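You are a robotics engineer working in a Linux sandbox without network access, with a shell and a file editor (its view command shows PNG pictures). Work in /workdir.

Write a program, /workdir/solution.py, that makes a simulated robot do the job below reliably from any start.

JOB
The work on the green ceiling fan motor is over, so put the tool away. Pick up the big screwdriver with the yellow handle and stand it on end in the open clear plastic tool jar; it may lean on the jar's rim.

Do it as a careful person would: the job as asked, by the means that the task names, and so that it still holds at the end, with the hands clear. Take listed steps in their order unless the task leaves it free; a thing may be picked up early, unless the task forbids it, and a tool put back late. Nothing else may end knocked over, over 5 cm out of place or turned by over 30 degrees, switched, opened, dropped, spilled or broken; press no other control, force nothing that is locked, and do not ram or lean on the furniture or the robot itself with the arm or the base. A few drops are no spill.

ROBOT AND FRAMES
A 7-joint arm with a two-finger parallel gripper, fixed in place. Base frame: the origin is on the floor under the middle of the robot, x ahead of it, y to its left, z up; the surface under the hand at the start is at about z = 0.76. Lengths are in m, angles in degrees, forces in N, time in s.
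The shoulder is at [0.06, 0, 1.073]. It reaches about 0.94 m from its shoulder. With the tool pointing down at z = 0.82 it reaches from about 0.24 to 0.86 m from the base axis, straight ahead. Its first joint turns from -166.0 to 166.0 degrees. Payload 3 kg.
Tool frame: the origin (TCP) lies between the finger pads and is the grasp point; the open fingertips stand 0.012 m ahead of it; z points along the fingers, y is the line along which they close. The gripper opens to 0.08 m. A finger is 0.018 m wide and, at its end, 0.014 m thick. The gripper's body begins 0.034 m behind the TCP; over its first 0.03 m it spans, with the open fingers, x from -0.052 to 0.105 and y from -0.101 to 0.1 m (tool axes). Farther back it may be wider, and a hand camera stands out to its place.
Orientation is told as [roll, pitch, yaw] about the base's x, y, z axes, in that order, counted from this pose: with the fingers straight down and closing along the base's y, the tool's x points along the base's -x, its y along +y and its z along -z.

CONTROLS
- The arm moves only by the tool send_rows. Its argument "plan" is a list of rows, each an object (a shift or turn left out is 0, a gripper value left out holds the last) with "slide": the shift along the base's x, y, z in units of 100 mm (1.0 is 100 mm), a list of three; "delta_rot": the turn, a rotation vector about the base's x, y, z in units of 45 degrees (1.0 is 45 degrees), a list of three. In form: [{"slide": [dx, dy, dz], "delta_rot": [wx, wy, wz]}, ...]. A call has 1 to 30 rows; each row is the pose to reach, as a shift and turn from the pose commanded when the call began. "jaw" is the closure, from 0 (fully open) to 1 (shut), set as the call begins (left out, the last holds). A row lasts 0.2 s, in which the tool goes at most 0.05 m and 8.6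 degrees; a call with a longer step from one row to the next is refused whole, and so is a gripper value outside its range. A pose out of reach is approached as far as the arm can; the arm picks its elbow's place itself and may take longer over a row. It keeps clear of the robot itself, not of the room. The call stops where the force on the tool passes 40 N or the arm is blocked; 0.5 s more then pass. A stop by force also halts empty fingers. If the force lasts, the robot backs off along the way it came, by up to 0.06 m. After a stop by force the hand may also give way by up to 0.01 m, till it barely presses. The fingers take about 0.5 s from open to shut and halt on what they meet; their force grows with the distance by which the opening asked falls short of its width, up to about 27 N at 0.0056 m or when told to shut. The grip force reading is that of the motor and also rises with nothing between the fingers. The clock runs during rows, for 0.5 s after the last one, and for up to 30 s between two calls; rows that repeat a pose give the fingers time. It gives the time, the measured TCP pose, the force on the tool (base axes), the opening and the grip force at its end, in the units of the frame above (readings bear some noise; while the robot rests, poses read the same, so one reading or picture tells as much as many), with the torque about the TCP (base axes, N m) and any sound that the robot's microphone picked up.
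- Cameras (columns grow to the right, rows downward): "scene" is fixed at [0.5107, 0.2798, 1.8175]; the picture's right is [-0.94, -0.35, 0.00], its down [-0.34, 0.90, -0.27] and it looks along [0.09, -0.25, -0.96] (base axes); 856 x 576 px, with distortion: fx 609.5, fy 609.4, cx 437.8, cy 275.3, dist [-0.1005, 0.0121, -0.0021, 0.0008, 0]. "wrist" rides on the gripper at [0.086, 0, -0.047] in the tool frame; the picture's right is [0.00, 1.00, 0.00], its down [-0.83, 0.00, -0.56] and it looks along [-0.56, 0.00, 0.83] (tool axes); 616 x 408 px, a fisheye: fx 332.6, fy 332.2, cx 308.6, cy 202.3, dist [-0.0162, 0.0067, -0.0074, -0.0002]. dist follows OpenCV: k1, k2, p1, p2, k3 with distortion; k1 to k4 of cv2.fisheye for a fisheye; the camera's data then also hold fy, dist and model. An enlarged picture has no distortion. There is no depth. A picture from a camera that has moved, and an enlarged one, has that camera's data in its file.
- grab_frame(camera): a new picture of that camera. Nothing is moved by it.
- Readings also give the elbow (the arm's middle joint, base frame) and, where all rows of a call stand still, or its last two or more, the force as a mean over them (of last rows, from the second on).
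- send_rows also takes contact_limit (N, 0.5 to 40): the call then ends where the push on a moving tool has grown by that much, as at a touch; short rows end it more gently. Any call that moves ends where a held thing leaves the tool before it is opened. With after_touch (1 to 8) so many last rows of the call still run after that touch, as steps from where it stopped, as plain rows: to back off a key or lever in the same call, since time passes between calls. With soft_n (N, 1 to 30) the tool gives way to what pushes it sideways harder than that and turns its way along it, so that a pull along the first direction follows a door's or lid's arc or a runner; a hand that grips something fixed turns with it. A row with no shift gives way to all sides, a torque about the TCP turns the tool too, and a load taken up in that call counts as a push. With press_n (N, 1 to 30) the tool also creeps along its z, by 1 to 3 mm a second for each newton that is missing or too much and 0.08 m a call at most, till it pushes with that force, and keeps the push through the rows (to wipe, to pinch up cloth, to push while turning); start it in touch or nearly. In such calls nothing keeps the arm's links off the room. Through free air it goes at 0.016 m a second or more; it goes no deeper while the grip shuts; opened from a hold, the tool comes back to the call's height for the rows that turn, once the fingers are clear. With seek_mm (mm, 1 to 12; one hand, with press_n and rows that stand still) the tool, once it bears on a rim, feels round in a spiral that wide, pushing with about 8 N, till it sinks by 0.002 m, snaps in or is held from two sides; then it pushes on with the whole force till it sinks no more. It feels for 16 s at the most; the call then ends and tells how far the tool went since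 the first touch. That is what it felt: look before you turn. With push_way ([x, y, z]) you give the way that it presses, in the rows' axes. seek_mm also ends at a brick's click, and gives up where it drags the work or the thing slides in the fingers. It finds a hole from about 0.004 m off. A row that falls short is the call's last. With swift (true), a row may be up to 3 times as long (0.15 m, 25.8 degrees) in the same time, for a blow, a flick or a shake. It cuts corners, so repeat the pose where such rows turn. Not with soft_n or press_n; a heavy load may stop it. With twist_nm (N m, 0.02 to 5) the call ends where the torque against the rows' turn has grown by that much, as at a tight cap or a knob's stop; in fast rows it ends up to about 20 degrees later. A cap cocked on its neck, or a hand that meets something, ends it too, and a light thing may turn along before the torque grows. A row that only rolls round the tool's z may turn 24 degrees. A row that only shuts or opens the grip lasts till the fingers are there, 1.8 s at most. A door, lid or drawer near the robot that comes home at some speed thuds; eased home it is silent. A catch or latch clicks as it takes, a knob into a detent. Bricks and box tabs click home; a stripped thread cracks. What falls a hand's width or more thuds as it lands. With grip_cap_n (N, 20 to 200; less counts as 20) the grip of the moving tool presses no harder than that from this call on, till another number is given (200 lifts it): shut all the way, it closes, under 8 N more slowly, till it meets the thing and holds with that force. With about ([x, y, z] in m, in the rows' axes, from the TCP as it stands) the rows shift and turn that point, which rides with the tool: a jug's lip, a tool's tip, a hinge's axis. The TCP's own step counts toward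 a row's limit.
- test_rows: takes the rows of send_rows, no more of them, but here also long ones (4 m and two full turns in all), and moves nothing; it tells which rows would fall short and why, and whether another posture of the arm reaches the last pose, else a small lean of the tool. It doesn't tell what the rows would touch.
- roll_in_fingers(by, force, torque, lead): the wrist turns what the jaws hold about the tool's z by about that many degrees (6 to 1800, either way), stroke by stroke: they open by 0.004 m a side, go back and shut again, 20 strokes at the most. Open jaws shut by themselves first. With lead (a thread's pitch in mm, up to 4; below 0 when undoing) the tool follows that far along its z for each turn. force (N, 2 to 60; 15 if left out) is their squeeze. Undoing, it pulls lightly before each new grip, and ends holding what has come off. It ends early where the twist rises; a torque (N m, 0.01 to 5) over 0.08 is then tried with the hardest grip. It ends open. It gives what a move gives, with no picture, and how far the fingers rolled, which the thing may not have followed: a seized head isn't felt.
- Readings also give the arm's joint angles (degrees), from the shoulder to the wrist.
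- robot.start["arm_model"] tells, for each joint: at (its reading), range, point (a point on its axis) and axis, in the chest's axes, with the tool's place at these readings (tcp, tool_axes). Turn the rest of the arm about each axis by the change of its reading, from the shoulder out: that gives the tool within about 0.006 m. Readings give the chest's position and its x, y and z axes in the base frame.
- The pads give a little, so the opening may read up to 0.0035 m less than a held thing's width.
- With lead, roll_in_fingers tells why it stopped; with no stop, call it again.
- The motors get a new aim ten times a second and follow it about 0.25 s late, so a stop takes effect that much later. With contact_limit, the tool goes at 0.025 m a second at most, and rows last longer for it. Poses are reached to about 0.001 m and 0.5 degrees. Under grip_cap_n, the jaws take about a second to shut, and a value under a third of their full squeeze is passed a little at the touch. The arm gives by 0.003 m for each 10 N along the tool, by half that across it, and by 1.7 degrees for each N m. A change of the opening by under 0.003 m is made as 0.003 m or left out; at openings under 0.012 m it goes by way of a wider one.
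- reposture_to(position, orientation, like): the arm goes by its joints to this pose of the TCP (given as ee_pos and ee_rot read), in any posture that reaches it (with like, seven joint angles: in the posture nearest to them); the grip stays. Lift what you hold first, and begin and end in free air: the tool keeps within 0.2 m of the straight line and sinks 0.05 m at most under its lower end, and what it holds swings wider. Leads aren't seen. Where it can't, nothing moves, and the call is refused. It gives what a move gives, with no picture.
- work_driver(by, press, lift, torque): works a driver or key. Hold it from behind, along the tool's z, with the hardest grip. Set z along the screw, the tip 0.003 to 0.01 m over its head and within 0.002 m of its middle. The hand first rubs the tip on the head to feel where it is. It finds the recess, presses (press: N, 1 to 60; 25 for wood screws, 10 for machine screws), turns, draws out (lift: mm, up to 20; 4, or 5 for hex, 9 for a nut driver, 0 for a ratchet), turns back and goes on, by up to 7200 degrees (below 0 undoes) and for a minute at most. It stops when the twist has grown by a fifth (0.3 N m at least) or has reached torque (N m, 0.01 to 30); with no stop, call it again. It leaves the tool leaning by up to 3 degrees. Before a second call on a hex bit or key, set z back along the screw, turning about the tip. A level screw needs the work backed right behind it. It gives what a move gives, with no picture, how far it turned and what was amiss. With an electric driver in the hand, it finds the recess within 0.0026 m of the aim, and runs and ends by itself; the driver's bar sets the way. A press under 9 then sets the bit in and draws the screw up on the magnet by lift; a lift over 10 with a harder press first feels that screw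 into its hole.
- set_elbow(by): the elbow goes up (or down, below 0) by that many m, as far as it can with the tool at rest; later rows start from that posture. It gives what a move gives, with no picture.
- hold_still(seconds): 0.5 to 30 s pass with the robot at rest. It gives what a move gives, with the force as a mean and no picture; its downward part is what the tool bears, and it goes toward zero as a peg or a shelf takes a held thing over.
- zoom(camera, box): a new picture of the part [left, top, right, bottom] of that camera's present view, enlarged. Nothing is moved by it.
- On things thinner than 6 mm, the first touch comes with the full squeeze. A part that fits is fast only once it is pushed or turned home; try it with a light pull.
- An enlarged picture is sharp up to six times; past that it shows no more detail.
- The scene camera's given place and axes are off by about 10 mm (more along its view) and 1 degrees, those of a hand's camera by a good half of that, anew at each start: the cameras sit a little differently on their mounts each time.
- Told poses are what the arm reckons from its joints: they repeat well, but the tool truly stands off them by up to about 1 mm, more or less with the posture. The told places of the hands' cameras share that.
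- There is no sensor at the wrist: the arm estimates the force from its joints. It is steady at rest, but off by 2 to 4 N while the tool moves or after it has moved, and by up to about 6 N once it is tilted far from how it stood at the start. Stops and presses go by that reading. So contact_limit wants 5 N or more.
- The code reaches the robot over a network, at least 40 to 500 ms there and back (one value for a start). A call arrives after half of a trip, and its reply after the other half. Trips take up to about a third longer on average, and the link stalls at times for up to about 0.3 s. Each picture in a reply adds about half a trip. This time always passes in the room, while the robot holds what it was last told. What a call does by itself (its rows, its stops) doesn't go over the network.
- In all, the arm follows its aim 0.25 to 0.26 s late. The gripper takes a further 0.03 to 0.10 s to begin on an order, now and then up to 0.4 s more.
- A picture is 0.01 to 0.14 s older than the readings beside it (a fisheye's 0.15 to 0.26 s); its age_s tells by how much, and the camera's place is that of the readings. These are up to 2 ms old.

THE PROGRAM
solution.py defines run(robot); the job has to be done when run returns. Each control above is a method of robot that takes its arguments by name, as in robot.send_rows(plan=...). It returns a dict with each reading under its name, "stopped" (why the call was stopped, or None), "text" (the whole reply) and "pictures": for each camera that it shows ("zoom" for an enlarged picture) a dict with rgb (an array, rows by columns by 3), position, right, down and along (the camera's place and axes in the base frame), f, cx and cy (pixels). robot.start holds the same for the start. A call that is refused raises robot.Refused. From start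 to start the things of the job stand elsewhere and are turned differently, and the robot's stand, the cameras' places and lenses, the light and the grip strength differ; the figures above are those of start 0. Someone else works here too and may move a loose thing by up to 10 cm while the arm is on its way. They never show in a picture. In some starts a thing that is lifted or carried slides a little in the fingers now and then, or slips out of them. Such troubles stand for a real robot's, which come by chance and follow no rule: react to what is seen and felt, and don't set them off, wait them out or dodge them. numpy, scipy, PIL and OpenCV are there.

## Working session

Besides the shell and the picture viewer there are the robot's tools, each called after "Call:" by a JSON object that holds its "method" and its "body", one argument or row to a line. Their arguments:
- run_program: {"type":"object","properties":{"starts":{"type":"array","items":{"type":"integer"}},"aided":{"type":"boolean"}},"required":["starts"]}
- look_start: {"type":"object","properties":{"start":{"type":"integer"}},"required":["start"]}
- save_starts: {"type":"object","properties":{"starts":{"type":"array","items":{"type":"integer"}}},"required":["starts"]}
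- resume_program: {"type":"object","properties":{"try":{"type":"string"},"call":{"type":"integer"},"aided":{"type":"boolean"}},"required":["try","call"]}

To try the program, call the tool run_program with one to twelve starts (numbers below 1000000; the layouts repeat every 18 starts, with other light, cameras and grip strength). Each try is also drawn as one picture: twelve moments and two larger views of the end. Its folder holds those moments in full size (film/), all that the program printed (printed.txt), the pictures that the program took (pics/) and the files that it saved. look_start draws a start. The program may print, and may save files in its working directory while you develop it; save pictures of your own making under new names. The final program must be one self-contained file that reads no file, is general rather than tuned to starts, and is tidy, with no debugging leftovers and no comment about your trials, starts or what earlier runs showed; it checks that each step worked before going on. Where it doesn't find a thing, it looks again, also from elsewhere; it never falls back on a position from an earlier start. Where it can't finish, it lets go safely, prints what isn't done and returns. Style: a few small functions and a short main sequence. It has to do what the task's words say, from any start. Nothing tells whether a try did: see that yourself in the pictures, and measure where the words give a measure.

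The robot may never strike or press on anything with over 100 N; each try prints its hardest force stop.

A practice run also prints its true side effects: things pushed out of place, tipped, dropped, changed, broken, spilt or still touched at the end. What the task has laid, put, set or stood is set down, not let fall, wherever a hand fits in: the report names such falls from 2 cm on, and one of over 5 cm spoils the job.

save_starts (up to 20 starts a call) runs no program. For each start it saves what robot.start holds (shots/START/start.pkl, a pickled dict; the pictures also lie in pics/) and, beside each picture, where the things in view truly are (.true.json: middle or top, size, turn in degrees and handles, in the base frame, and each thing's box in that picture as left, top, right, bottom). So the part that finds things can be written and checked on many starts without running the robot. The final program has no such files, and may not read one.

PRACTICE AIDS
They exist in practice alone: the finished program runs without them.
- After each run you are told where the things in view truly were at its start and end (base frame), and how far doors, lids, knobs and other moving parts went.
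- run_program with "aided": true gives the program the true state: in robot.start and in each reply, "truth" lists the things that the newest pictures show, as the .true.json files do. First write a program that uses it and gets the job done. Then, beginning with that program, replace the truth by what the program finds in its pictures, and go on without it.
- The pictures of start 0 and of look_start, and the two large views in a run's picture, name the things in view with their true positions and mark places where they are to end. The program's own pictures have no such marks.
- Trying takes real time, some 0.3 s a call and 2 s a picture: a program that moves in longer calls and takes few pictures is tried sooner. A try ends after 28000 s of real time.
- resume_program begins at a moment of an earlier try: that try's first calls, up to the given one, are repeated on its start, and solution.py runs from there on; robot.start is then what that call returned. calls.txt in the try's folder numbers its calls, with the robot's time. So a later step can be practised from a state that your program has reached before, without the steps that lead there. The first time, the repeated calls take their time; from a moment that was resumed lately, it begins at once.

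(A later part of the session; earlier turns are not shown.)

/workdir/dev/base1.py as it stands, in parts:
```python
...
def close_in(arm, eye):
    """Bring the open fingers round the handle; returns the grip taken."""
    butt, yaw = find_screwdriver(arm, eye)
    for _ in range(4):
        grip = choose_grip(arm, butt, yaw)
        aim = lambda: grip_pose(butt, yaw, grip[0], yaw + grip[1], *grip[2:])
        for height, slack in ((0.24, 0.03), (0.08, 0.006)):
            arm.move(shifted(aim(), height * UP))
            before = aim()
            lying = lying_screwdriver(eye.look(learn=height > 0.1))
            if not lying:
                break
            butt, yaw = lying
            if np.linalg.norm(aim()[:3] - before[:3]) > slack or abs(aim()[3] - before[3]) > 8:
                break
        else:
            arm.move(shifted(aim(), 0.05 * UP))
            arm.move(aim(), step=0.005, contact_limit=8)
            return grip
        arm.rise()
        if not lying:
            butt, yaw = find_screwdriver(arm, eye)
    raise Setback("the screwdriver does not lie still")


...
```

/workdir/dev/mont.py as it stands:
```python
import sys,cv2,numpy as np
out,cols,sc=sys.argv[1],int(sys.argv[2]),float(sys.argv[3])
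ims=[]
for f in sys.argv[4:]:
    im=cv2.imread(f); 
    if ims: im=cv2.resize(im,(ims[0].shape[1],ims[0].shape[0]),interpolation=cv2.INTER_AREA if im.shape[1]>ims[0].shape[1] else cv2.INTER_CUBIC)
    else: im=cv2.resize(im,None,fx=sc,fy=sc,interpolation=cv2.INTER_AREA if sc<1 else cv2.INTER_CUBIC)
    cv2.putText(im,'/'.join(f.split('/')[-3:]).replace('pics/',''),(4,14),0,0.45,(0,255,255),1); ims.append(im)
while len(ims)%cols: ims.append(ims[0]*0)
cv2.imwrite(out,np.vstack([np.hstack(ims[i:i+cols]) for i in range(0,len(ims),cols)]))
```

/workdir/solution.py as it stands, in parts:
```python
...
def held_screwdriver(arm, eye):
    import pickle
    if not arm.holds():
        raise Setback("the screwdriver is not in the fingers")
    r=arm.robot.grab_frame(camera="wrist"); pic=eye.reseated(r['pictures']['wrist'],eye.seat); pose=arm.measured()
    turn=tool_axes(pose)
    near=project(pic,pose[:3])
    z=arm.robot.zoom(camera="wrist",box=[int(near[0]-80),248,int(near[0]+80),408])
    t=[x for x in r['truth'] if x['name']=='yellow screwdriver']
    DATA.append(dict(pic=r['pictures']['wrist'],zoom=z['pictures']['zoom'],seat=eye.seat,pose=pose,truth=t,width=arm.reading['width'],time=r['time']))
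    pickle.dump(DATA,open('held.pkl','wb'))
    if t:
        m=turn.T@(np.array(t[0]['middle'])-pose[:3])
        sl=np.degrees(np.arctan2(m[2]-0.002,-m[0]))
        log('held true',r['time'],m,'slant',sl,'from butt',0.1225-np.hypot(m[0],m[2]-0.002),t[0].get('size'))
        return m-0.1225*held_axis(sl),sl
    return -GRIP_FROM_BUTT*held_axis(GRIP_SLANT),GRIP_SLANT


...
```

Call:
{"method": "run_program", "body": {
  "starts": [7,8,10,11,13,14],
  "aided": true
}}

```text
start 7: the program crashed; ended at 37 s after 22 calls; force stops 0; side effects: big screwdriver is still touched; picture: runs/009_start7/film.png
truly, at the start (base frame, m): yellow screwdriver middle [0.643, 0.348, 0.772], turned -43.0 degrees; plastic jar middle [0.865, 0.017, 0.85], turned -90.0 degrees
truly, at the end (base frame, m): yellow screwdriver middle [0.643, 0.348, 0.772], turned -43.0 degrees; plastic jar middle [0.865, 0.017, 0.85], turned -90.0 degrees; cover screw middle [0.871, 0.387, 0.801], turned -90.0 degrees; small screwdriver middle [0.842, 0.198, 0.765], turned 64.0 degrees; brown wire middle [0.935, 0.366, 0.828]; terminal block middle [0.932, 0.41, 0.821], turned 154.0 degrees; green fan motor middle [0.943, 0.342, 0.79], turned -90.0 degrees; green motor shaft middle [0.943, 0.342, 0.794], turned to -0.0 degrees (shut 0.0, open 360.0); dusty green fan blade middle [0.799, 0.734, 0.764], turned 123.0 degrees; cover screw middle [0.942, 0.258, 0.801], turned -90.0 degrees; green wire middle [0.979, 0.375, 0.831]; small spanner middle [0.881, 0.135, 0.762], turned 138.0 degrees; hex screw middle [0.947, 0.232, 0.764], turned 145.0 degrees; blue pliers middle [0.721, 0.022, 0.766], turned -159.0 degrees; cream wire middle [0.985, 0.386, 0.832]; big spanner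 middle [0.846, 0.097, 0.766], turned -177.0 degrees
truly, parts that move: green motor shaft turns from 0 (shut) to 360 (open) degrees: -0 at the start, -0 to -0 on the way, -0 at the end; blue pliers handle turns from 0 (shut) to 32 (open) degrees: 0 at the start, 0 to 0 on the way, 0 at the end
Traceback (most recent call last):
  File "solution.py", line 564, in run
    pick_up(arm, eye)
    ~~~~~~~^^^^^^^^^^
  File "solution.py", line 506, in pick_up
    held_screwdriver(arm, eye)
    ~~~~~~~~~~~~~~~~^^^^^^^^^^
  File "solution.py", line 325, in held_screwdriver
    DATA.append(dict(pic=r['pictures']['wrist'],zoom=z['pictures']['zoom'],seat=eye.seat,pose=pose,truth=t,width=arm.reading['width'],time=r['time']))
                                                                                                                                           ~^^^^^^^^
KeyError: 'time'

start 8: the program ran to its end; ended at 44 s after 41 calls; force stops 0; side effects: none; picture: runs/009_start8/film.png
truly, at the start (base frame, m): yellow screwdriver middle [0.535, 0.469, 0.772], turned 170.0 degrees; plastic jar middle [0.815, 0.067, 0.85], turned -90.0 degrees
truly, at the end (base frame, m): yellow screwdriver middle [0.535, 0.469, 0.772], turned 170.0 degrees; plastic jar middle [0.815, 0.067, 0.85], turned -90.0 degrees
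truly, parts that move: blue pliers handle turns from 0 (shut) to 32 (open) degrees: 0 at the start, 0 to 0 on the way, 0 at the end; red pliers handle turns from 0 (shut) to 32 (open) degrees: -0 at the start, -0 to -0 on the way, -0 at the end; green motor shaft turns from 0 (shut) to 360 (open) degrees: -0 at the start, -0 to -0 on the way, -0 at the end
Not done: the screwdriver does not lie still

start 10: the program crashed; ended at 53 s after 40 calls; force stops 0; side effects: big screwdriver is still touched; picture: runs/009_start10/film.png
truly, at the start (base frame, m): yellow screwdriver middle [0.639, 0.393, 0.772], turned -107.0 degrees; plastic jar middle [0.865, 0.117, 0.85], turned -90.0 degrees; pry bar middle [0.608, 0.012, 0.767], turned -162.0 degrees
truly, at the end (base frame, m): yellow screwdriver middle [0.54, 0.353, 0.772], turned -132.0 degrees; plastic jar middle [0.865, 0.117, 0.85], turned -90.0 degrees; small screwdriver middle [0.842, 0.298, 0.765], turned 64.0 degrees; cover screw middle [0.871, 0.487, 0.801], turned -90.0 degrees; blue pliers middle [0.721, 0.122, 0.766], turned -159.0 degrees; small spanner middle [0.881, 0.235, 0.762], turned 138.0 degrees; big spanner middle [0.846, 0.197, 0.766], turned -177.0 degrees; brown wire middle [0.935, 0.466, 0.828]; green fan motor middle [0.943, 0.442, 0.79], turned -90.0 degrees; green motor shaft middle [0.943, 0.442, 0.794], turned to -0.0 degrees (shut 0.0, open 360.0); blue pliers handle middle [0.736, 0.11, 0.766], turned to 0.0 degrees (shut 0.0, open 32.0); yellow wire middle [0.943, 0.467, 0.828]; cover screw middle [0.942, 0.358, 0.801], turned -90.0 degrees; hex screw middle [0.947, 0.332, 0.764], turned 145.0 degrees; small washer middle [0.947, 0.307, 0.761],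 turned -30.0 degrees; red pliers middle [0.71, 0.07, 0.77], turned -179.0 degrees
truly, parts that move: blue pliers handle turns from 0 (shut) to 32 (open) degrees: 0 at the start, 0 to 0 on the way, 0 at the end; red pliers handle turns from 0 (shut) to 32 (open) degrees: -0 at the start, -0 to -0 on the way, -0 at the end; green motor shaft turns from 0 (shut) to 360 (open) degrees: -0 at the start, -0 to -0 on the way, -0 at the end
Traceback (most recent call last):
  File "solution.py", line 564, in run
    pick_up(arm, eye)
    ~~~~~~~^^^^^^^^^^
  File "solution.py", line 506, in pick_up
    held_screwdriver(arm, eye)
    ~~~~~~~~~~~~~~~~^^^^^^^^^^
  File "solution.py", line 325, in held_screwdriver
    DATA.append(dict(pic=r['pictures']['wrist'],zoom=z['pictures']['zoom'],seat=eye.seat,pose=pose,truth=t,width=arm.reading['width'],time=r['time']))
                                                                                                                                           ~^^^^^^^^
KeyError: 'time'

start 11: the program crashed; ended at 34 s after 21 calls; force stops 0; side effects: big screwdriver is still touched; picture: runs/009_start11/film.png
truly, at the start (base frame, m): yellow screwdriver middle [0.546, 0.373, 0.772], turned -174.0 degrees; plastic jar middle [0.815, 0.067, 0.85], turned -90.0 degrees
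truly, at the end (base frame, m): yellow screwdriver middle [0.546, 0.373, 0.772], turned -174.0 degrees; plastic jar middle [0.815, 0.067, 0.85], turned -90.0 degrees; cover screw middle [0.821, 0.437, 0.801], turned -90.0 degrees; small screwdriver middle [0.792, 0.248, 0.765], turned 64.0 degrees; brown wire middle [0.885, 0.416, 0.828]; green fan motor middle [0.893, 0.392, 0.79], turned -90.0 degrees; green motor shaft middle [0.893, 0.392, 0.794], turned to -0.0 degrees (shut 0.0, open 360.0); yellow wire middle [0.893, 0.417, 0.828]; cover screw middle [0.892, 0.308, 0.801], turned -90.0 degrees; terminal block middle [0.882, 0.46, 0.821], turned 154.0 degrees; small spanner middle [0.831, 0.185, 0.762], turned 138.0 degrees; hex screw middle [0.897, 0.282, 0.764], turned 145.0 degrees; big spanner middle [0.796, 0.147, 0.766], turned -177.0 degrees; small washer middle [0.897, 0.257, 0.761], turned -30.0 degrees; hex screw middle [0.912, 0.263, 0.764], turned 45.0 degrees; green wire middle [0.929, 0.425, 0.831]
truly, parts that move: blue pliers handle turns from 0 (shut) to 32 (open) degrees: 0 at the start, 0 to 0 on the way, 0 at the end; red pliers handle turns from 0 (shut) to 32 (open) degrees: -0 at the start, -0 to -0 on the way, -0 at the end; green motor shaft turns from 0 (shut) to 360 (open) degrees: -0 at the start, -0 to -0 on the way, -0 at the end
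Traceback (most recent call last):
  File "solution.py", line 564, in run
    pick_up(arm, eye)
    ~~~~~~~^^^^^^^^^^
  File "solution.py", line 506, in pick_up
    held_screwdriver(arm, eye)
    ~~~~~~~~~~~~~~~~^^^^^^^^^^
  File "solution.py", line 325, in held_screwdriver
    DATA.append(dict(pic=r['pictures']['wrist'],zoom=z['pictures']['zoom'],seat=eye.seat,pose=pose,truth=t,width=arm.reading['width'],time=r['time']))
                                                                                                                                           ~^^^^^^^^
KeyError: 'time'

start 13: the program crashed; ended at 32 s after 22 calls; force stops 0; side effects: big screwdriver is still touched; picture: runs/009_start13/film.png
truly, at the start (base frame, m): yellow screwdriver middle [0.629, 0.231, 0.772], turned -64.0 degrees; plastic jar middle [0.815, 0.017, 0.85], turned -90.0 degrees
truly, at the end (base frame, m): yellow screwdriver middle [0.629, 0.231, 0.772], turned -65.0 degrees; plastic jar middle [0.815, 0.017, 0.85], turned -90.0 degrees; small screwdriver middle [0.792, 0.198, 0.765], turned 64.0 degrees; cover screw middle [0.821, 0.387, 0.801], turned -90.0 degrees; small spanner middle [0.831, 0.135, 0.762], turned 138.0 degrees; blue pliers middle [0.671, 0.022, 0.766], turned -159.0 degrees; big spanner middle [0.796, 0.097, 0.766], turned -177.0 degrees; brown wire middle [0.885, 0.366, 0.828]; green fan motor middle [0.893, 0.342, 0.79], turned -90.0 degrees; green motor shaft middle [0.893, 0.342, 0.794], turned to -0.0 degrees (shut 0.0, open 360.0); cover screw middle [0.892, 0.258, 0.801], turned -90.0 degrees; yellow wire middle [0.893, 0.367, 0.828]; hex screw middle [0.897, 0.232, 0.764], turned 145.0 degrees; terminal block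 middle [0.882, 0.41, 0.821], turned 154.0 degrees; blue pliers handle middle [0.686, 0.01, 0.766], turned to 0.0 degrees (shut 0.0, open 32.0); small washer middle [0.897, 0.207, 0.761], turned -30.0 degrees
truly, parts that move: green motor shaft turns from 0 (shut) to 360 (open) degrees: -0 at the start, -0 to -0 on the way, -0 at the end; blue pliers handle turns from 0 (shut) to 32 (open) degrees: 0 at the start, 0 to 0 on the way, 0 at the end; red pliers handle turns from 0 (shut) to 32 (open) degrees: -0 at the start, -0 to -0 on the way, -0 at the end
Traceback (most recent call last):
  File "solution.py", line 564, in run
    pick_up(arm, eye)
    ~~~~~~~^^^^^^^^^^
  File "solution.py", line 506, in pick_up
    held_screwdriver(arm, eye)
    ~~~~~~~~~~~~~~~~^^^^^^^^^^
  File "solution.py", line 325, in held_screwdriver
    DATA.append(dict(pic=r['pictures']['wrist'],zoom=z['pictures']['zoom'],seat=eye.seat,pose=pose,truth=t,width=arm.reading['width'],time=r['time']))
                                                                                                                                           ~^^^^^^^^
KeyError: 'time'

start 14: the program crashed; ended at 34 s after 21 calls; force stops 0; side effects: big screwdriver is still touched; picture: runs/009_start14/film.png
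truly, at the start (base frame, m): yellow screwdriver middle [0.66, 0.393, 0.772], turned 124.0 degrees; plastic jar middle [0.865, 0.067, 0.85], turned -90.0 degrees
truly, at the end (base frame, m): yellow screwdriver middle [0.66, 0.393, 0.772], turned 123.0 degrees; plastic jar middle [0.865, 0.067, 0.85], turned -90.0 degrees; small screwdriver middle [0.842, 0.248, 0.765], turned 64.0 degrees; cover screw middle [0.871, 0.437, 0.801], turned -90.0 degrees; small spanner middle [0.881, 0.185, 0.762], turned 138.0 degrees; big spanner middle [0.846, 0.147, 0.766], turned -177.0 degrees; cover screw middle [0.942, 0.308, 0.801], turned -90.0 degrees; hex screw middle [0.947, 0.282, 0.764], turned 145.0 degrees; blue pliers middle [0.721, 0.072, 0.766], turned -159.0 degrees; green fan motor middle [0.943, 0.392, 0.79], turned -90.0 degrees; green motor shaft middle [0.943, 0.392, 0.794], turned to -0.0 degrees (shut 0.0, open 360.0); brown wire middle [0.935, 0.416, 0.828]; ring spanner middle [0.934, 0.191, 0.767], turned -62.0 degrees; hex screw middle [0.962, 0.263, 0.764], turned 45.0 degrees; blue pliers handle middle [0.736, 0.06, 0.766], turned to 0.0 degrees (shut 0.0, open 32.0); yellow wire middle [0.943, 0.417, 0.828]
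truly, parts that move: blue pliers handle turns from 0 (shut) to 32 (open) degrees: 0 at the start, 0 to 0 on the way, 0 at the end; green motor shaft turns from 0 (shut) to 360 (open) degrees: -0 at the start, -0 to -0 on the way, -0 at the end
Traceback (most recent call last):
  File "solution.py", line 564, in run
    pick_up(arm, eye)
    ~~~~~~~^^^^^^^^^^
  File "solution.py", line 506, in pick_up
    held_screwdriver(arm, eye)
    ~~~~~~~~~~~~~~~~^^^^^^^^^^
  File "solution.py", line 325, in held_screwdriver
    DATA.append(dict(pic=r['pictures']['wrist'],zoom=z['pictures']['zoom'],seat=eye.seat,pose=pose,truth=t,width=arm.reading['width'],time=r['time']))
                                                                                                                                           ~^^^^^^^^
KeyError: 'time'
```

```bash
cd /workdir && sed -i "s/time=r\['time'\]/time=arm.reading['time']/; s/log('held true',r\['time'\]/log('held true',arm.reading['time']/; s/t\[0\]\['middle'\]/t[0]['centre']/" solution.py && cut -c1-230 runs/009_start8/log.txt | sed -n '1,45p'; ls runs/009_start8/pics | grep png | tr '\n' ' '; python3 dev/mont.py dev/m.png 3 0.8 $(ls runs/009_start8/pics/*wrist.png | sed -n 4,9p)
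```

```text
   SLANT 22.0
   mouth [0.816 0.064 0.94 ] 0.58657706
   go 5.2 [  0.5061   0.2257   1.2    300.8389   0.      60.    ] [ 0.0003  0.0004  0.0001 -0.2383 -0.1736  0.1998] w 0.0799 F [1.1, -1.1, 1.3] q [35.9, -10.3, 1.9, 113.7, -29.5, 82.0, -77.3] None
   go 7.4 [  0.7135   0.2357   1.12   300.8389   0.      40.    ] [-0.0001 -0.0002 -0.0006 -0.0155 -0.0643 -0.    ] w 0.0799 F [2.4, -0.6, 1.4] q [32.9, 25.0, -1.4, 84.9, -50.9, 77.9, -74.2] None
   seat [0.0001 0.0023 0.0005 0.0069 0.0011 0.0049] [224] 0.6543
   mouth [0.816 0.069 0.94 ] 0.644583
   go 9.3 [  0.7694   0.146    1.04   301.2149   0.      40.    ] [ 0.0003 -0.0003 -0.0001  0.0319 -0.1286 -0.0002] w 0.0799 F [3.3, -0.6, 1.3] q [27.4, 30.4, -7.4, 88.6, -52.8, 63.3, -73.9] None
   go 11.9 [  0.7927   0.1075   1.04   301.2149   0.      40.    ] [-0.0004 -0.0006  0.0001  0.0319 -0.1286 -0.0002] w 0.0799 F [2.8, -0.3, 1.6] q [24.1, 31.9, -8.4, 86.7, -52.7, 60.3, -76.8] None
   seat [ 0.001   0.0033  0.0046  0.0059  0.001  -0.0006] [224, 129, 203] 0.7996
   mouth [0.816 0.068 0.94 ] 0.54571843
   spot [0.0195 0.0325 0.    ]
   go 14.3 [  0.7126   0.2392   1.1    301.1398   0.      40.    ] [ 0.     -0.0003  0.0002  0.0836 -0.0643 -0.    ] w 0.0799 F [1.4, -1.0, 1.0] q [34.7, 25.8, -3.5, 86.5, -50.6, 75.8, -72.9] None
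   go 16.7 [  0.5049   0.2281   1.1    301.1398   0.      90.    ] [-0.0002  0.0002 -0.0001  0.0599 -0.1    -0.2   ] w 0.0799 F [0.2, -1.0, 1.6] q [27.1, -9.3, 0.1, 124.9, -0.2, 64.6, -93.9] None
   lying? 0.8541 1.161922 [  0.6542   0.4458 169.7768   0.1048]
   lying? 1.352 0 [  0.5561   0.4638 349.517   -0.0557]
   test [  0.6287   0.4504   0.7754 349.7768   0.     112.    ] every row is in reach
   go 19.6 [  0.6287   0.4504   1.0154 349.7768   0.     112.    ] [-0.0002  0.0002 -0.0002  0.2232  0.      0.1   ] w 0.0799 F [-1.3, -0.2, -0.3] q [30.0, 53.9, 8.7, 43.1, 8.9, 98.7, -133.7] None
   seat [-0.0006  0.0019  0.0024  0.0078  0.0002  0.0056] [224, 129, 203, 157] 0.7465
   go 23.0 [  0.4363   0.298    1.26   338.3822   0.      60.    ] [-0.0002 -0.      0.0005 -0.2322  0.0866 -0.    ] w 0.0799 F [1.8, -1.4, 0.3] q [37.3, -22.2, 9.2, 119.6, -25.5, 72.0, -106.2] None
   lying? 0.8085 1.0024599 [  0.6569   0.4513 170.2047  -0.1109]
   lying? 1.2643 0 [  0.5585   0.4682 350.3191  -0.2225]
   test [  0.6313   0.4557   0.7754 350.2047   0.     112.    ] every row is in reach
   go 26.3 [  0.6313   0.4557   1.0154 350.2047   0.     112.    ] [-0.0003 -0.0006 -0.0006  0.2953  0.      0.1   ] w 0.0799 F [-1.2, 0.6, 1.4] q [31.1, 57.5, 7.6, 36.6, 9.4, 101.7, -133.8] None
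   seat [-0.0003  0.0023  0.0029  0.0073  0.0006  0.0064] [224, 129, 203, 157, 153, 295] 0.9824
   go 30.2 [  0.4353   0.2993   1.26   338.5766   0.      60.    ] [-0.0001 -0.0008  0.0001  0.073   0.0869  0.3   ] w 0.0799 F [1.4, -1.5, 1.8] q [39.2, -22.2, 7.6, 119.6, -25.8, 72.2, -106.3] None
   lying? 0.8462 1.0147107 [  0.6554   0.449  170.1172  -0.0475]
   lying? 1.2694 0 [  0.5579   0.4659 350.1601  -0.171 ]
   test [  0.6298   0.4535   0.7754 350.1172   0.     112.    ] every row is in reach
   go 33.4 [  0.6298   0.4535   1.0154 350.1172   0.     112.    ] [-0.0004 -0.0009 -0.0008  0.0202 -0.0927  0.    ] w 0.0799 F [-0.2, 0.6, -0.3] q [31.5, 55.3, 5.8, 40.5, 10.8, 100.0, -134.2] None
   seat [-0.0002  0.0022  0.0027  0.0074  0.0008  0.0064] [224, 129, 203, 157, 153, 295, 155, 296, 297] 0.7972
   go 37.2 [  0.4356   0.2989   1.26   338.5137   0.      60.    ] [ 0.0001 -0.0002  0.0002  0.0366  0.0864 -0.2   ] w 0.0799 F [1.3, -2.1, 1.6] q [40.4, -22.1, 6.7, 119.6, -26.7, 72.3, -105.6] None
   lying? 0.8146 1.0141649 [  0.6551   0.4486 169.7648  -0.1167]
   lying? 1.2751 0 [  0.5578   0.4659 349.8978  -0.2421]
   test [  0.6295   0.4532   0.7754 349.7648   0.     112.    ] every row is in reach
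   go 40.3 [  0.6295   0.4532   1.0154 349.7648   0.     112.    ] [-0.0005 -0.0003 -0.0006  0.1098 -0.1856 -0.0999] w 0.0799 F [-0.3, 0.0, -0.2] q [32.0, 54.8, 4.7, 41.3, 11.6, 99.6, -134.2] None
   go 43.5 [  0.4356   0.2989   1.26   338.5129   0.      60.    ] [-0.0001 -0.0005 -0.0001  0.0871  0.     -0.1   ] w 0.0799 F [1.4, -1.3, 1.4] q [41.8, -22.1, 5.6, 119.6, -27.1, 72.5, -105.3] None
   lying? 0.7826 0.9975679 [  0.656    0.4481 169.7826  -0.2032]
   lying? 1.2921 0 [  0.5589   0.4653 349.9649  -0.2613]
000_scene.png 000_wrist.png 001_scene.png 005_wrist.png 009_wrist.png 010_zoom.png 013_wrist.png 017_wrist.png 018_wrist.png 019_scene.png 021_wrist.png 025_wrist.png 026_wrist.png 027_scene.png 029_wrist.png 033_wrist.png 034_wrist.png 035_scene.png 037_wrist.png 041_wrist.png 042_wrist.png 043_scene.png 045_wrist.png 046_wrist.png 047_scene.png 
```

View /workdir/dev/m.png

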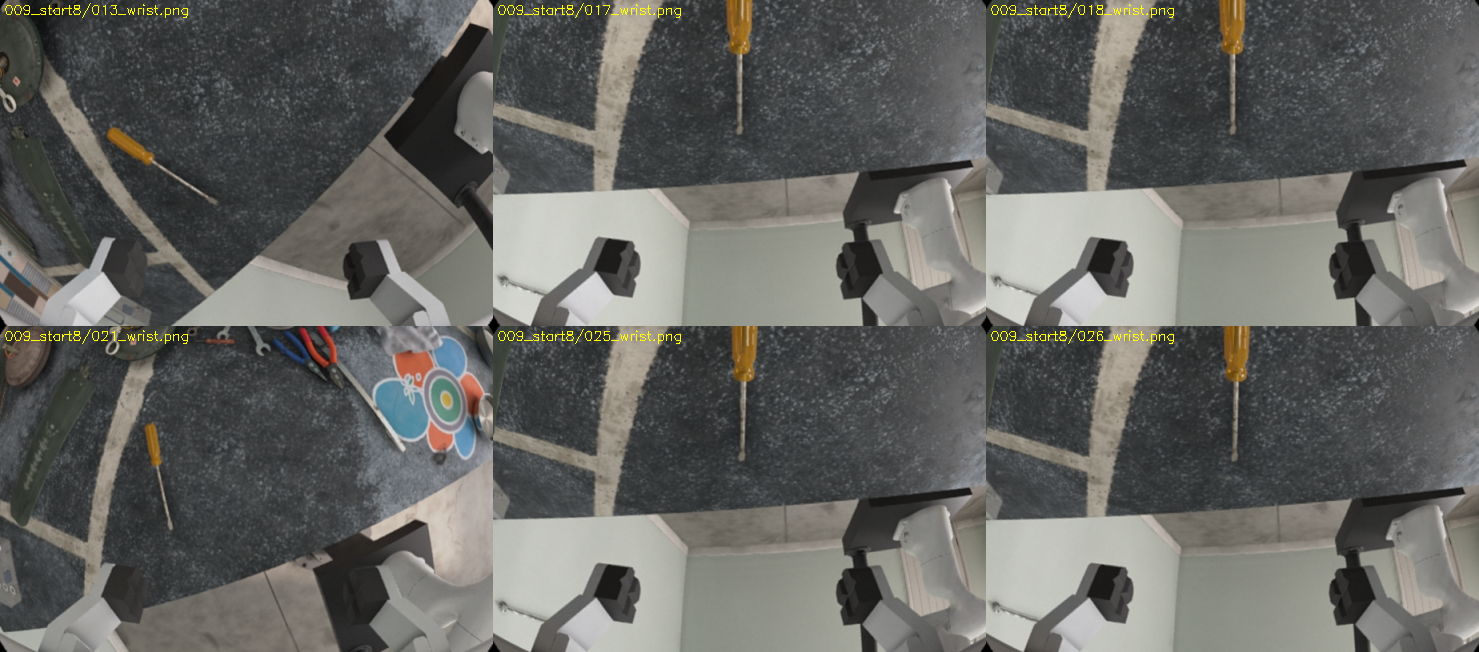

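```bash
cd /workdir && sed -i "s/            arm.move(shifted(aim(), height \* UP))/            arm.move(np.r_[shifted(aim(), height * UP)[:5], 88 if height > 0.1 else grip[3]])/" solution.py dev/base1.py && grep -n "88 if" solution.py
```

```text
465:            arm.move(np.r_[shifted(aim(), height * UP)[:5], 88 if height > 0.1 else grip[3]])
```

Call:
{"method": "run_program", "body": {
  "starts": [7,8,10,11,13,14,15,16,17],
  "aided": true
}}

```text
start 7: the program ran to its end; ended at 94 s after 59 calls; force stops 0; side effects: none; picture: runs/010_start7/film.png
truly, at the start (base frame, m): yellow screwdriver middle [0.643, 0.348, 0.772], turned -43.0 degrees; plastic jar middle [0.865, 0.017, 0.85], turned -90.0 degrees
truly, at the end (base frame, m): yellow screwdriver middle [0.873, 0.013, 0.875], turned 73.0 degrees; plastic jar middle [0.866, 0.017, 0.85], turned -90.0 degrees; small screwdriver middle [0.842, 0.198, 0.765], turned 64.0 degrees; cover screw middle [0.942, 0.258, 0.801], turned -90.0 degrees; green screwdriver middle [0.875, 0.019, 0.814], turned 103.0 degrees; big spanner middle [0.846, 0.097, 0.766], turned -177.0 degrees; centre punch middle [0.86, 0.015, 0.802], turned 104.0 degrees; small spanner middle [0.881, 0.135, 0.762], turned 138.0 degrees; brown wire middle [0.935, 0.366, 0.828]; cover screw middle [0.871, 0.387, 0.801], turned -90.0 degrees; ring spanner middle [0.934, 0.141, 0.767], turned -62.0 degrees; blue pliers middle [0.721, 0.022, 0.766], turned -159.0 degrees; old bearing middle [0.832, 0.025, 0.769], turned -90.0 degrees; hex screw middle [0.947, 0.232, 0.764], turned 145.0 degrees; green motor shaft middle [0.943, 0.342, 0.794], turned to -0.0 degrees (shut 0.0, open 360.0); green fan motor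 middle [0.943, 0.342, 0.79], turned -90.0 degrees
truly, parts that move: green motor shaft turns from 0 (shut) to 360 (open) degrees: -0 at the start, -0 to -0 on the way, -0 at the end; blue pliers handle turns from 0 (shut) to 32 (open) degrees: 0 at the start, 0 to 0 on the way, 0 at the end; red pliers handle turns from 0 (shut) to 32 (open) degrees: -0 at the start, -0 to -0 on the way, -0 at the end

start 8: the program ran to its end; ended at 67 s after 57 calls; force stops 0; side effects: none; picture: runs/010_start8/film.png
truly, at the start (base frame, m): yellow screwdriver middle [0.535, 0.469, 0.772], turned 170.0 degrees; plastic jar middle [0.815, 0.067, 0.85], turned -90.0 degrees
truly, at the end (base frame, m): yellow screwdriver middle [0.822, 0.062, 0.875], turned 76.0 degrees; plastic jar middle [0.816, 0.067, 0.85], turned -90.0 degrees; small screwdriver middle [0.792, 0.248, 0.765], turned 64.0 degrees; green screwdriver middle [0.825, 0.069, 0.814], turned 103.0 degrees; cover screw middle [0.892, 0.308, 0.801], turned -90.0 degrees; big spanner middle [0.796, 0.147, 0.766], turned -177.0 degrees; centre punch middle [0.81, 0.065, 0.802], turned 104.0 degrees; small spanner middle [0.831, 0.185, 0.762], turned 138.0 degrees; cover screw middle [0.821, 0.437, 0.801], turned -90.0 degrees; blue pliers middle [0.671, 0.072, 0.766], turned -159.0 degrees; ring spanner middle [0.884, 0.191, 0.767], turned -62.0 degrees; old bearing middle [0.782, 0.075, 0.769], turned -90.0 degrees; blue pliers handle middle [0.686, 0.06, 0.766], turned to 0.0 degrees (shut 0.0, open 32.0); hex screw middle [0.897, 0.282, 0.764], turned 145.0 degrees; small washer middle [0.897, 0.257, 0.761], turned -30.0 degrees; green motor shaft middle [0.893, 0.392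, 0.794], turned to -0.0 degrees (shut 0.0, open 360.0)
truly, parts that move: blue pliers handle turns from 0 (shut) to 32 (open) degrees: 0 at the start, 0 to 0 on the way, 0 at the end; green motor shaft turns from 0 (shut) to 360 (open) degrees: -0 at the start, -0 to -0 on the way, -0 at the end; red pliers handle turns from 0 (shut) to 32 (open) degrees: -0 at the start, -0 to -0 on the way, -0 at the end

start 10: the program ran to its end; ended at 95 s after 76 calls; force stops 0; side effects: none; picture: runs/010_start10/film.png
truly, at the start (base frame, m): yellow screwdriver middle [0.639, 0.393, 0.772], turned -107.0 degrees; plastic jar middle [0.865, 0.117, 0.85], turned -90.0 degrees; pry bar middle [0.608, 0.012, 0.767], turned -162.0 degrees
truly, at the end (base frame, m): yellow screwdriver middle [0.871, 0.112, 0.875], turned 77.0 degrees; plastic jar middle [0.866, 0.117, 0.85], turned -90.0 degrees; small screwdriver middle [0.842, 0.298, 0.765], turned 64.0 degrees; green screwdriver middle [0.875, 0.119, 0.814], turned 103.0 degrees; big spanner middle [0.846, 0.197, 0.766], turned -177.0 degrees; centre punch middle [0.86, 0.115, 0.802], turned 104.0 degrees; cover screw middle [0.942, 0.358, 0.801], turned -90.0 degrees; small spanner middle [0.881, 0.235, 0.762], turned 138.0 degrees; blue pliers middle [0.721, 0.122, 0.766], turned -159.0 degrees; brown wire middle [0.935, 0.466, 0.828]; old bearing middle [0.832, 0.125, 0.769], turned -90.0 degrees; blue pliers handle middle [0.736, 0.11, 0.766], turned to 0.0 degrees (shut 0.0, open 32.0); cover screw middle [0.871, 0.487, 0.801], turned -90.0 degrees; ring spanner middle [0.934, 0.241, 0.767], turned -62.0 degrees; yellow wire middle [0.943, 0.467, 0.828]; wire connector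 middle [0.836, 0.095, 0.772], turned -90.0 degrees
truly, parts that move: blue pliers handle turns from 0 (shut) to 32 (open) degrees: 0 at the start, 0 to 0 on the way, 0 at the end; red pliers handle turns from 0 (shut) to 32 (open) degrees: -0 at the start, -0 to -0 on the way, -0 at the end; green motor shaft turns from 0 (shut) to 360 (open) degrees: -0 at the start, -0 to -0 on the way, -0 at the end

start 11: the program ran to its end; ended at 84 s after 57 calls; force stops 0; side effects: none; picture: runs/010_start11/film.png
truly, at the start (base frame, m): yellow screwdriver middle [0.546, 0.373, 0.772], turned -174.0 degrees; plastic jar middle [0.815, 0.067, 0.85], turned -90.0 degrees
truly, at the end (base frame, m): yellow screwdriver middle [0.82, 0.062, 0.875], turned 72.0 degrees; plastic jar middle [0.816, 0.067, 0.85], turned -90.0 degrees; small screwdriver middle [0.792, 0.248, 0.765], turned 64.0 degrees; green screwdriver middle [0.825, 0.069, 0.814], turned 103.0 degrees; cover screw middle [0.892, 0.308, 0.801], turned -90.0 degrees; big spanner middle [0.796, 0.147, 0.766], turned -177.0 degrees; centre punch middle [0.81, 0.065, 0.802], turned 104.0 degrees; small spanner middle [0.831, 0.185, 0.762], turned 138.0 degrees; brown wire middle [0.885, 0.416, 0.828]; blue pliers middle [0.671, 0.072, 0.766], turned -159.0 degrees; yellow wire middle [0.893, 0.417, 0.828]; cover screw middle [0.821, 0.437, 0.801], turned -90.0 degrees; ring spanner middle [0.884, 0.191, 0.767], turned -62.0 degrees; old bearing middle [0.782, 0.075, 0.769], turned -90.0 degrees; blue pliers handle middle [0.686, 0.06, 0.766], turned to 0.0 degrees (shut 0.0, open 32.0); hex screw middle [0.897, 0.282, 0.764], turned 145.0 degrees
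truly, parts that move: blue pliers handle turns from 0 (shut) to 32 (open) degrees: 0 at the start, 0 to 0 on the way, 0 at the end; red pliers handle turns from 0 (shut) to 32 (open) degrees: -0 at the start, -0 to -0 on the way, -0 at the end; green motor shaft turns from 0 (shut) to 360 (open) degrees: -0 at the start, -0 to -0 on the way, -0 at the end

start 13: the program ran to its end; ended at 34 s after 25 calls; force stops 0; side effects: none; picture: runs/010_start13/film.png
truly, at the start (base frame, m): yellow screwdriver middle [0.629, 0.231, 0.772], turned -64.0 degrees; plastic jar middle [0.815, 0.017, 0.85], turned -90.0 degrees
truly, at the end (base frame, m): yellow screwdriver middle [0.63, 0.233, 0.772], turned -63.0 degrees; plastic jar middle [0.815, 0.017, 0.85], turned -90.0 degrees; small screwdriver middle [0.792, 0.198, 0.765], turned 64.0 degrees; cover screw middle [0.821, 0.387, 0.801], turned -90.0 degrees; brown wire middle [0.885, 0.366, 0.828]; small spanner middle [0.831, 0.135, 0.762], turned 138.0 degrees; blue pliers middle [0.671, 0.022, 0.766], turned -159.0 degrees; big spanner middle [0.796, 0.097, 0.766], turned -177.0 degrees; green motor shaft middle [0.893, 0.342, 0.794], turned to -0.0 degrees (shut 0.0, open 360.0); green fan motor middle [0.893, 0.342, 0.79], turned -90.0 degrees; yellow wire middle [0.893, 0.367, 0.828]; cover screw middle [0.892, 0.258, 0.801], turned -90.0 degrees; terminal block middle [0.882, 0.41, 0.821], turned 154.0 degrees; hex screw middle [0.897, 0.232, 0.764], turned 145.0 degrees; blue pliers handle middle [0.686, 0.01, 0.766], turned to 0.0 degrees (shut 0.0, open 32.0); small washer middle [0.897, 0.207, 0.761], turned -30.0 degrees
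truly, parts that move: green motor shaft turns from 0 (shut) to 360 (open) degrees: -0 at the start, -0 to -0 on the way, -0 at the end; blue pliers handle turns from 0 (shut) to 32 (open) degrees: 0 at the start, 0 to 0 on the way, 0 at the end; red pliers handle turns from 0 (shut) to 32 (open) degrees: -0 at the start, -0 to -0 on the way, -0 at the end
Not done: a move was cut short: stopped in row 5: the held thing left the tool; the commanded pose is now the measured one

start 14: the program ran to its end; ended at 86 s after 57 calls; force stops 0; side effects: none; picture: runs/010_start14/film.png
truly, at the start (base frame, m): yellow screwdriver middle [0.66, 0.393, 0.772], turned 124.0 degrees; plastic jar middle [0.865, 0.067, 0.85], turned -90.0 degrees
truly, at the end (base frame, m): yellow screwdriver middle [0.873, 0.063, 0.874], turned 77.0 degrees; plastic jar middle [0.866, 0.067, 0.85], turned -90.0 degrees; small screwdriver middle [0.842, 0.248, 0.765], turned 64.0 degrees; green screwdriver middle [0.875, 0.069, 0.814], turned 103.0 degrees; cover screw middle [0.942, 0.308, 0.801], turned -90.0 degrees; big spanner middle [0.846, 0.147, 0.766], turned -177.0 degrees; centre punch middle [0.86, 0.065, 0.802], turned 104.0 degrees; small spanner middle [0.881, 0.185, 0.762], turned 138.0 degrees; brown wire middle [0.935, 0.416, 0.828]; yellow wire middle [0.943, 0.417, 0.828]; blue pliers middle [0.721, 0.072, 0.766], turned -159.0 degrees; cover screw middle [0.871, 0.437, 0.801], turned -90.0 degrees; ring spanner middle [0.934, 0.191, 0.767], turned -62.0 degrees; old bearing middle [0.832, 0.075, 0.769], turned -90.0 degrees; blue pliers handle middle [0.736, 0.06, 0.766], turned to 0.0 degrees (shut 0.0, open 32.0); hex screw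 middle [0.947, 0.282, 0.764], turned 145.0 degrees
truly, parts that move: blue pliers handle turns from 0 (shut) to 32 (open) degrees: 0 at the start, 0 to 0 on the way, 0 at the end; red pliers handle turns from 0 (shut) to 32 (open) degrees: -0 at the start, -0 to -0 on the way, -0 at the end; green motor shaft turns from 0 (shut) to 360 (open) degrees: -0 at the start, -0 to -0 on the way, -0 at the end

start 15: the program ran to its end; ended at 98 s after 59 calls; force stops 0; side effects: none; picture: runs/010_start15/film.png
truly, at the start (base frame, m): yellow screwdriver middle [0.552, 0.399, 0.772], turned -53.0 degrees; plastic jar middle [0.815, 0.067, 0.85], turned -90.0 degrees; pry bar middle [0.558, -0.037, 0.767], turned -162.0 degrees; red pliers middle [0.66, 0.02, 0.77], turned -179.0 degrees; red pliers handle middle [0.668, -0.003, 0.773], turned to -0.0 degrees (shut 0.0, open 32.0); blue pliers middle [0.671, 0.072, 0.766], turned -159.0 degrees; blue pliers handle middle [0.686, 0.06, 0.766], turned to 0.0 degrees (shut 0.0, open 32.0)
truly, at the end (base frame, m): yellow screwdriver middle [0.819, 0.063, 0.875], turned 73.0 degrees; plastic jar middle [0.816, 0.067, 0.85], turned -90.0 degrees; small screwdriver middle [0.792, 0.248, 0.765], turned 64.0 degrees; green screwdriver middle [0.825, 0.069, 0.814], turned 103.0 degrees; cover screw middle [0.892, 0.308, 0.801], turned -90.0 degrees; big spanner middle [0.796, 0.147, 0.766], turned -177.0 degrees; centre punch middle [0.81, 0.065, 0.802], turned 104.0 degrees; small spanner middle [0.831, 0.185, 0.762], turned 138.0 degrees; brown wire middle [0.885, 0.416, 0.828]; blue pliers middle [0.671, 0.072, 0.766], turned -159.0 degrees; yellow wire middle [0.893, 0.417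, 0.828]; ring spanner middle [0.884, 0.191, 0.767], turned -62.0 degrees; old bearing middle [0.782, 0.075, 0.769], turned -90.0 degrees; blue pliers handle middle [0.686, 0.06, 0.766], turned to 0.0 degrees (shut 0.0, open 32.0); hex screw middle [0.897, 0.282, 0.764], turned 145.0 degrees; green motor shaft middle [0.893, 0.392, 0.794], turned to -0.0 degrees (shut 0.0, open 360.0)
truly, parts that move: red pliers handle turns from 0 (shut) to 32 (open) degrees: -0 at the start, -0 to -0 on the way, -0 at the end; blue pliers handle turns from 0 (shut) to 32 (open) degrees: 0 at the start, 0 to 0 on the way, 0 at the end; green motor shaft turns from 0 (shut) to 360 (open) degrees: -0 at the start, -0 to -0 on the way, -0 at the end

start 16: the program ran to its end; ended at 87 s after 57 calls; force stops 0; side effects: none; picture: runs/010_start16/film.png
truly, at the start (base frame, m): yellow screwdriver middle [0.53, 0.334, 0.772], turned 180.0 degrees; plastic jar middle [0.815, 0.017, 0.85], turned -90.0 degrees; pry bar middle [0.558, -0.088, 0.767], turned -162.0 degrees
truly, at the end (base frame, m): yellow screwdriver middle [0.82, 0.013, 0.875], turned 70.0 degrees; plastic jar middle [0.816, 0.017, 0.85], turned -90.0 degrees; small screwdriver middle [0.792, 0.198, 0.765], turned 64.0 degrees; cover screw middle [0.892, 0.258, 0.801], turned -90.0 degrees; green screwdriver middle [0.825, 0.019, 0.814], turned 103.0 degrees; big spanner middle [0.796, 0.097, 0.766], turned -177.0 degrees; centre punch middle [0.81, 0.015, 0.802], turned 104.0 degrees; small spanner middle [0.831, 0.135, 0.762], turned 138.0 degrees; cover screw middle [0.821, 0.387, 0.801], turned -90.0 degrees; ring spanner middle [0.884, 0.141, 0.767], turned -62.0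 degrees; blue pliers middle [0.671, 0.022, 0.766], turned -159.0 degrees; old bearing middle [0.782, 0.025, 0.769], turned -90.0 degrees; hex screw middle [0.897, 0.232, 0.764], turned 145.0 degrees; green motor shaft middle [0.893, 0.342, 0.794], turned to -0.0 degrees (shut 0.0, open 360.0); small washer middle [0.897, 0.207, 0.761], turned -30.0 degrees; green fan motor middle [0.893, 0.342, 0.79], turned -90.0 degrees
truly, parts that move: green motor shaft turns from 0 (shut) to 360 (open) degrees: -0 at the start, -0 to -0 on the way, -0 at the end; blue pliers handle turns from 0 (shut) to 32 (open) degrees: 0 at the start, 0 to 0 on the way, 0 at the end; red pliers handle turns from 0 (shut) to 32 (open) degrees: -0 at the start, -0 to -0 on the way, -0 at the end

start 17: the program ran to its end; ended at 68 s after 57 calls; force stops 0; side effects: none; picture: runs/010_start17/film.png
truly, at the start (base frame, m): yellow screwdriver middle [0.561, 0.427, 0.772], turned 157.0 degrees; plastic jar middle [0.865, 0.067, 0.85], turned -90.0 degrees
truly, at the end (base frame, m): yellow screwdriver middle [0.871, 0.064, 0.874], turned 75.0 degrees; plastic jar middle [0.866, 0.067, 0.85], turned -90.0 degrees; small screwdriver middle [0.842, 0.248, 0.765], turned 64.0 degrees; green screwdriver middle [0.875, 0.069, 0.814], turned 103.0 degrees; cover screw middle [0.942, 0.308, 0.801], turned -90.0 degrees; big spanner middle [0.846, 0.147, 0.766], turned -177.0 degrees; centre punch middle [0.86, 0.065, 0.802], turned 104.0 degrees; small spanner middle [0.881, 0.185, 0.762], turned 138.0 degrees; yellow wire middle [0.943, 0.417, 0.828]; cover screw middle [0.871, 0.437, 0.801], turned -90.0 degrees; blue pliers middle [0.721, 0.072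, 0.766], turned -159.0 degrees; ring spanner middle [0.934, 0.191, 0.767], turned -62.0 degrees; old bearing middle [0.832, 0.075, 0.769], turned -90.0 degrees; blue pliers handle middle [0.736, 0.06, 0.766], turned to 0.0 degrees (shut 0.0, open 32.0); hex screw middle [0.947, 0.282, 0.764], turned 145.0 degrees; green motor shaft middle [0.943, 0.392, 0.794], turned to -0.0 degrees (shut 0.0, open 360.0)
truly, parts that move: blue pliers handle turns from 0 (shut) to 32 (open) degrees: 0 at the start, 0 to 0 on the way, 0 at the end; green motor shaft turns from 0 (shut) to 360 (open) degrees: -0 at the start, -0 to -0 on the way, -0 at the end; red pliers handle turns from 0 (shut) to 32 (open) degrees: -0 at the start, -0 to -0 on the way, -0 at the end
```

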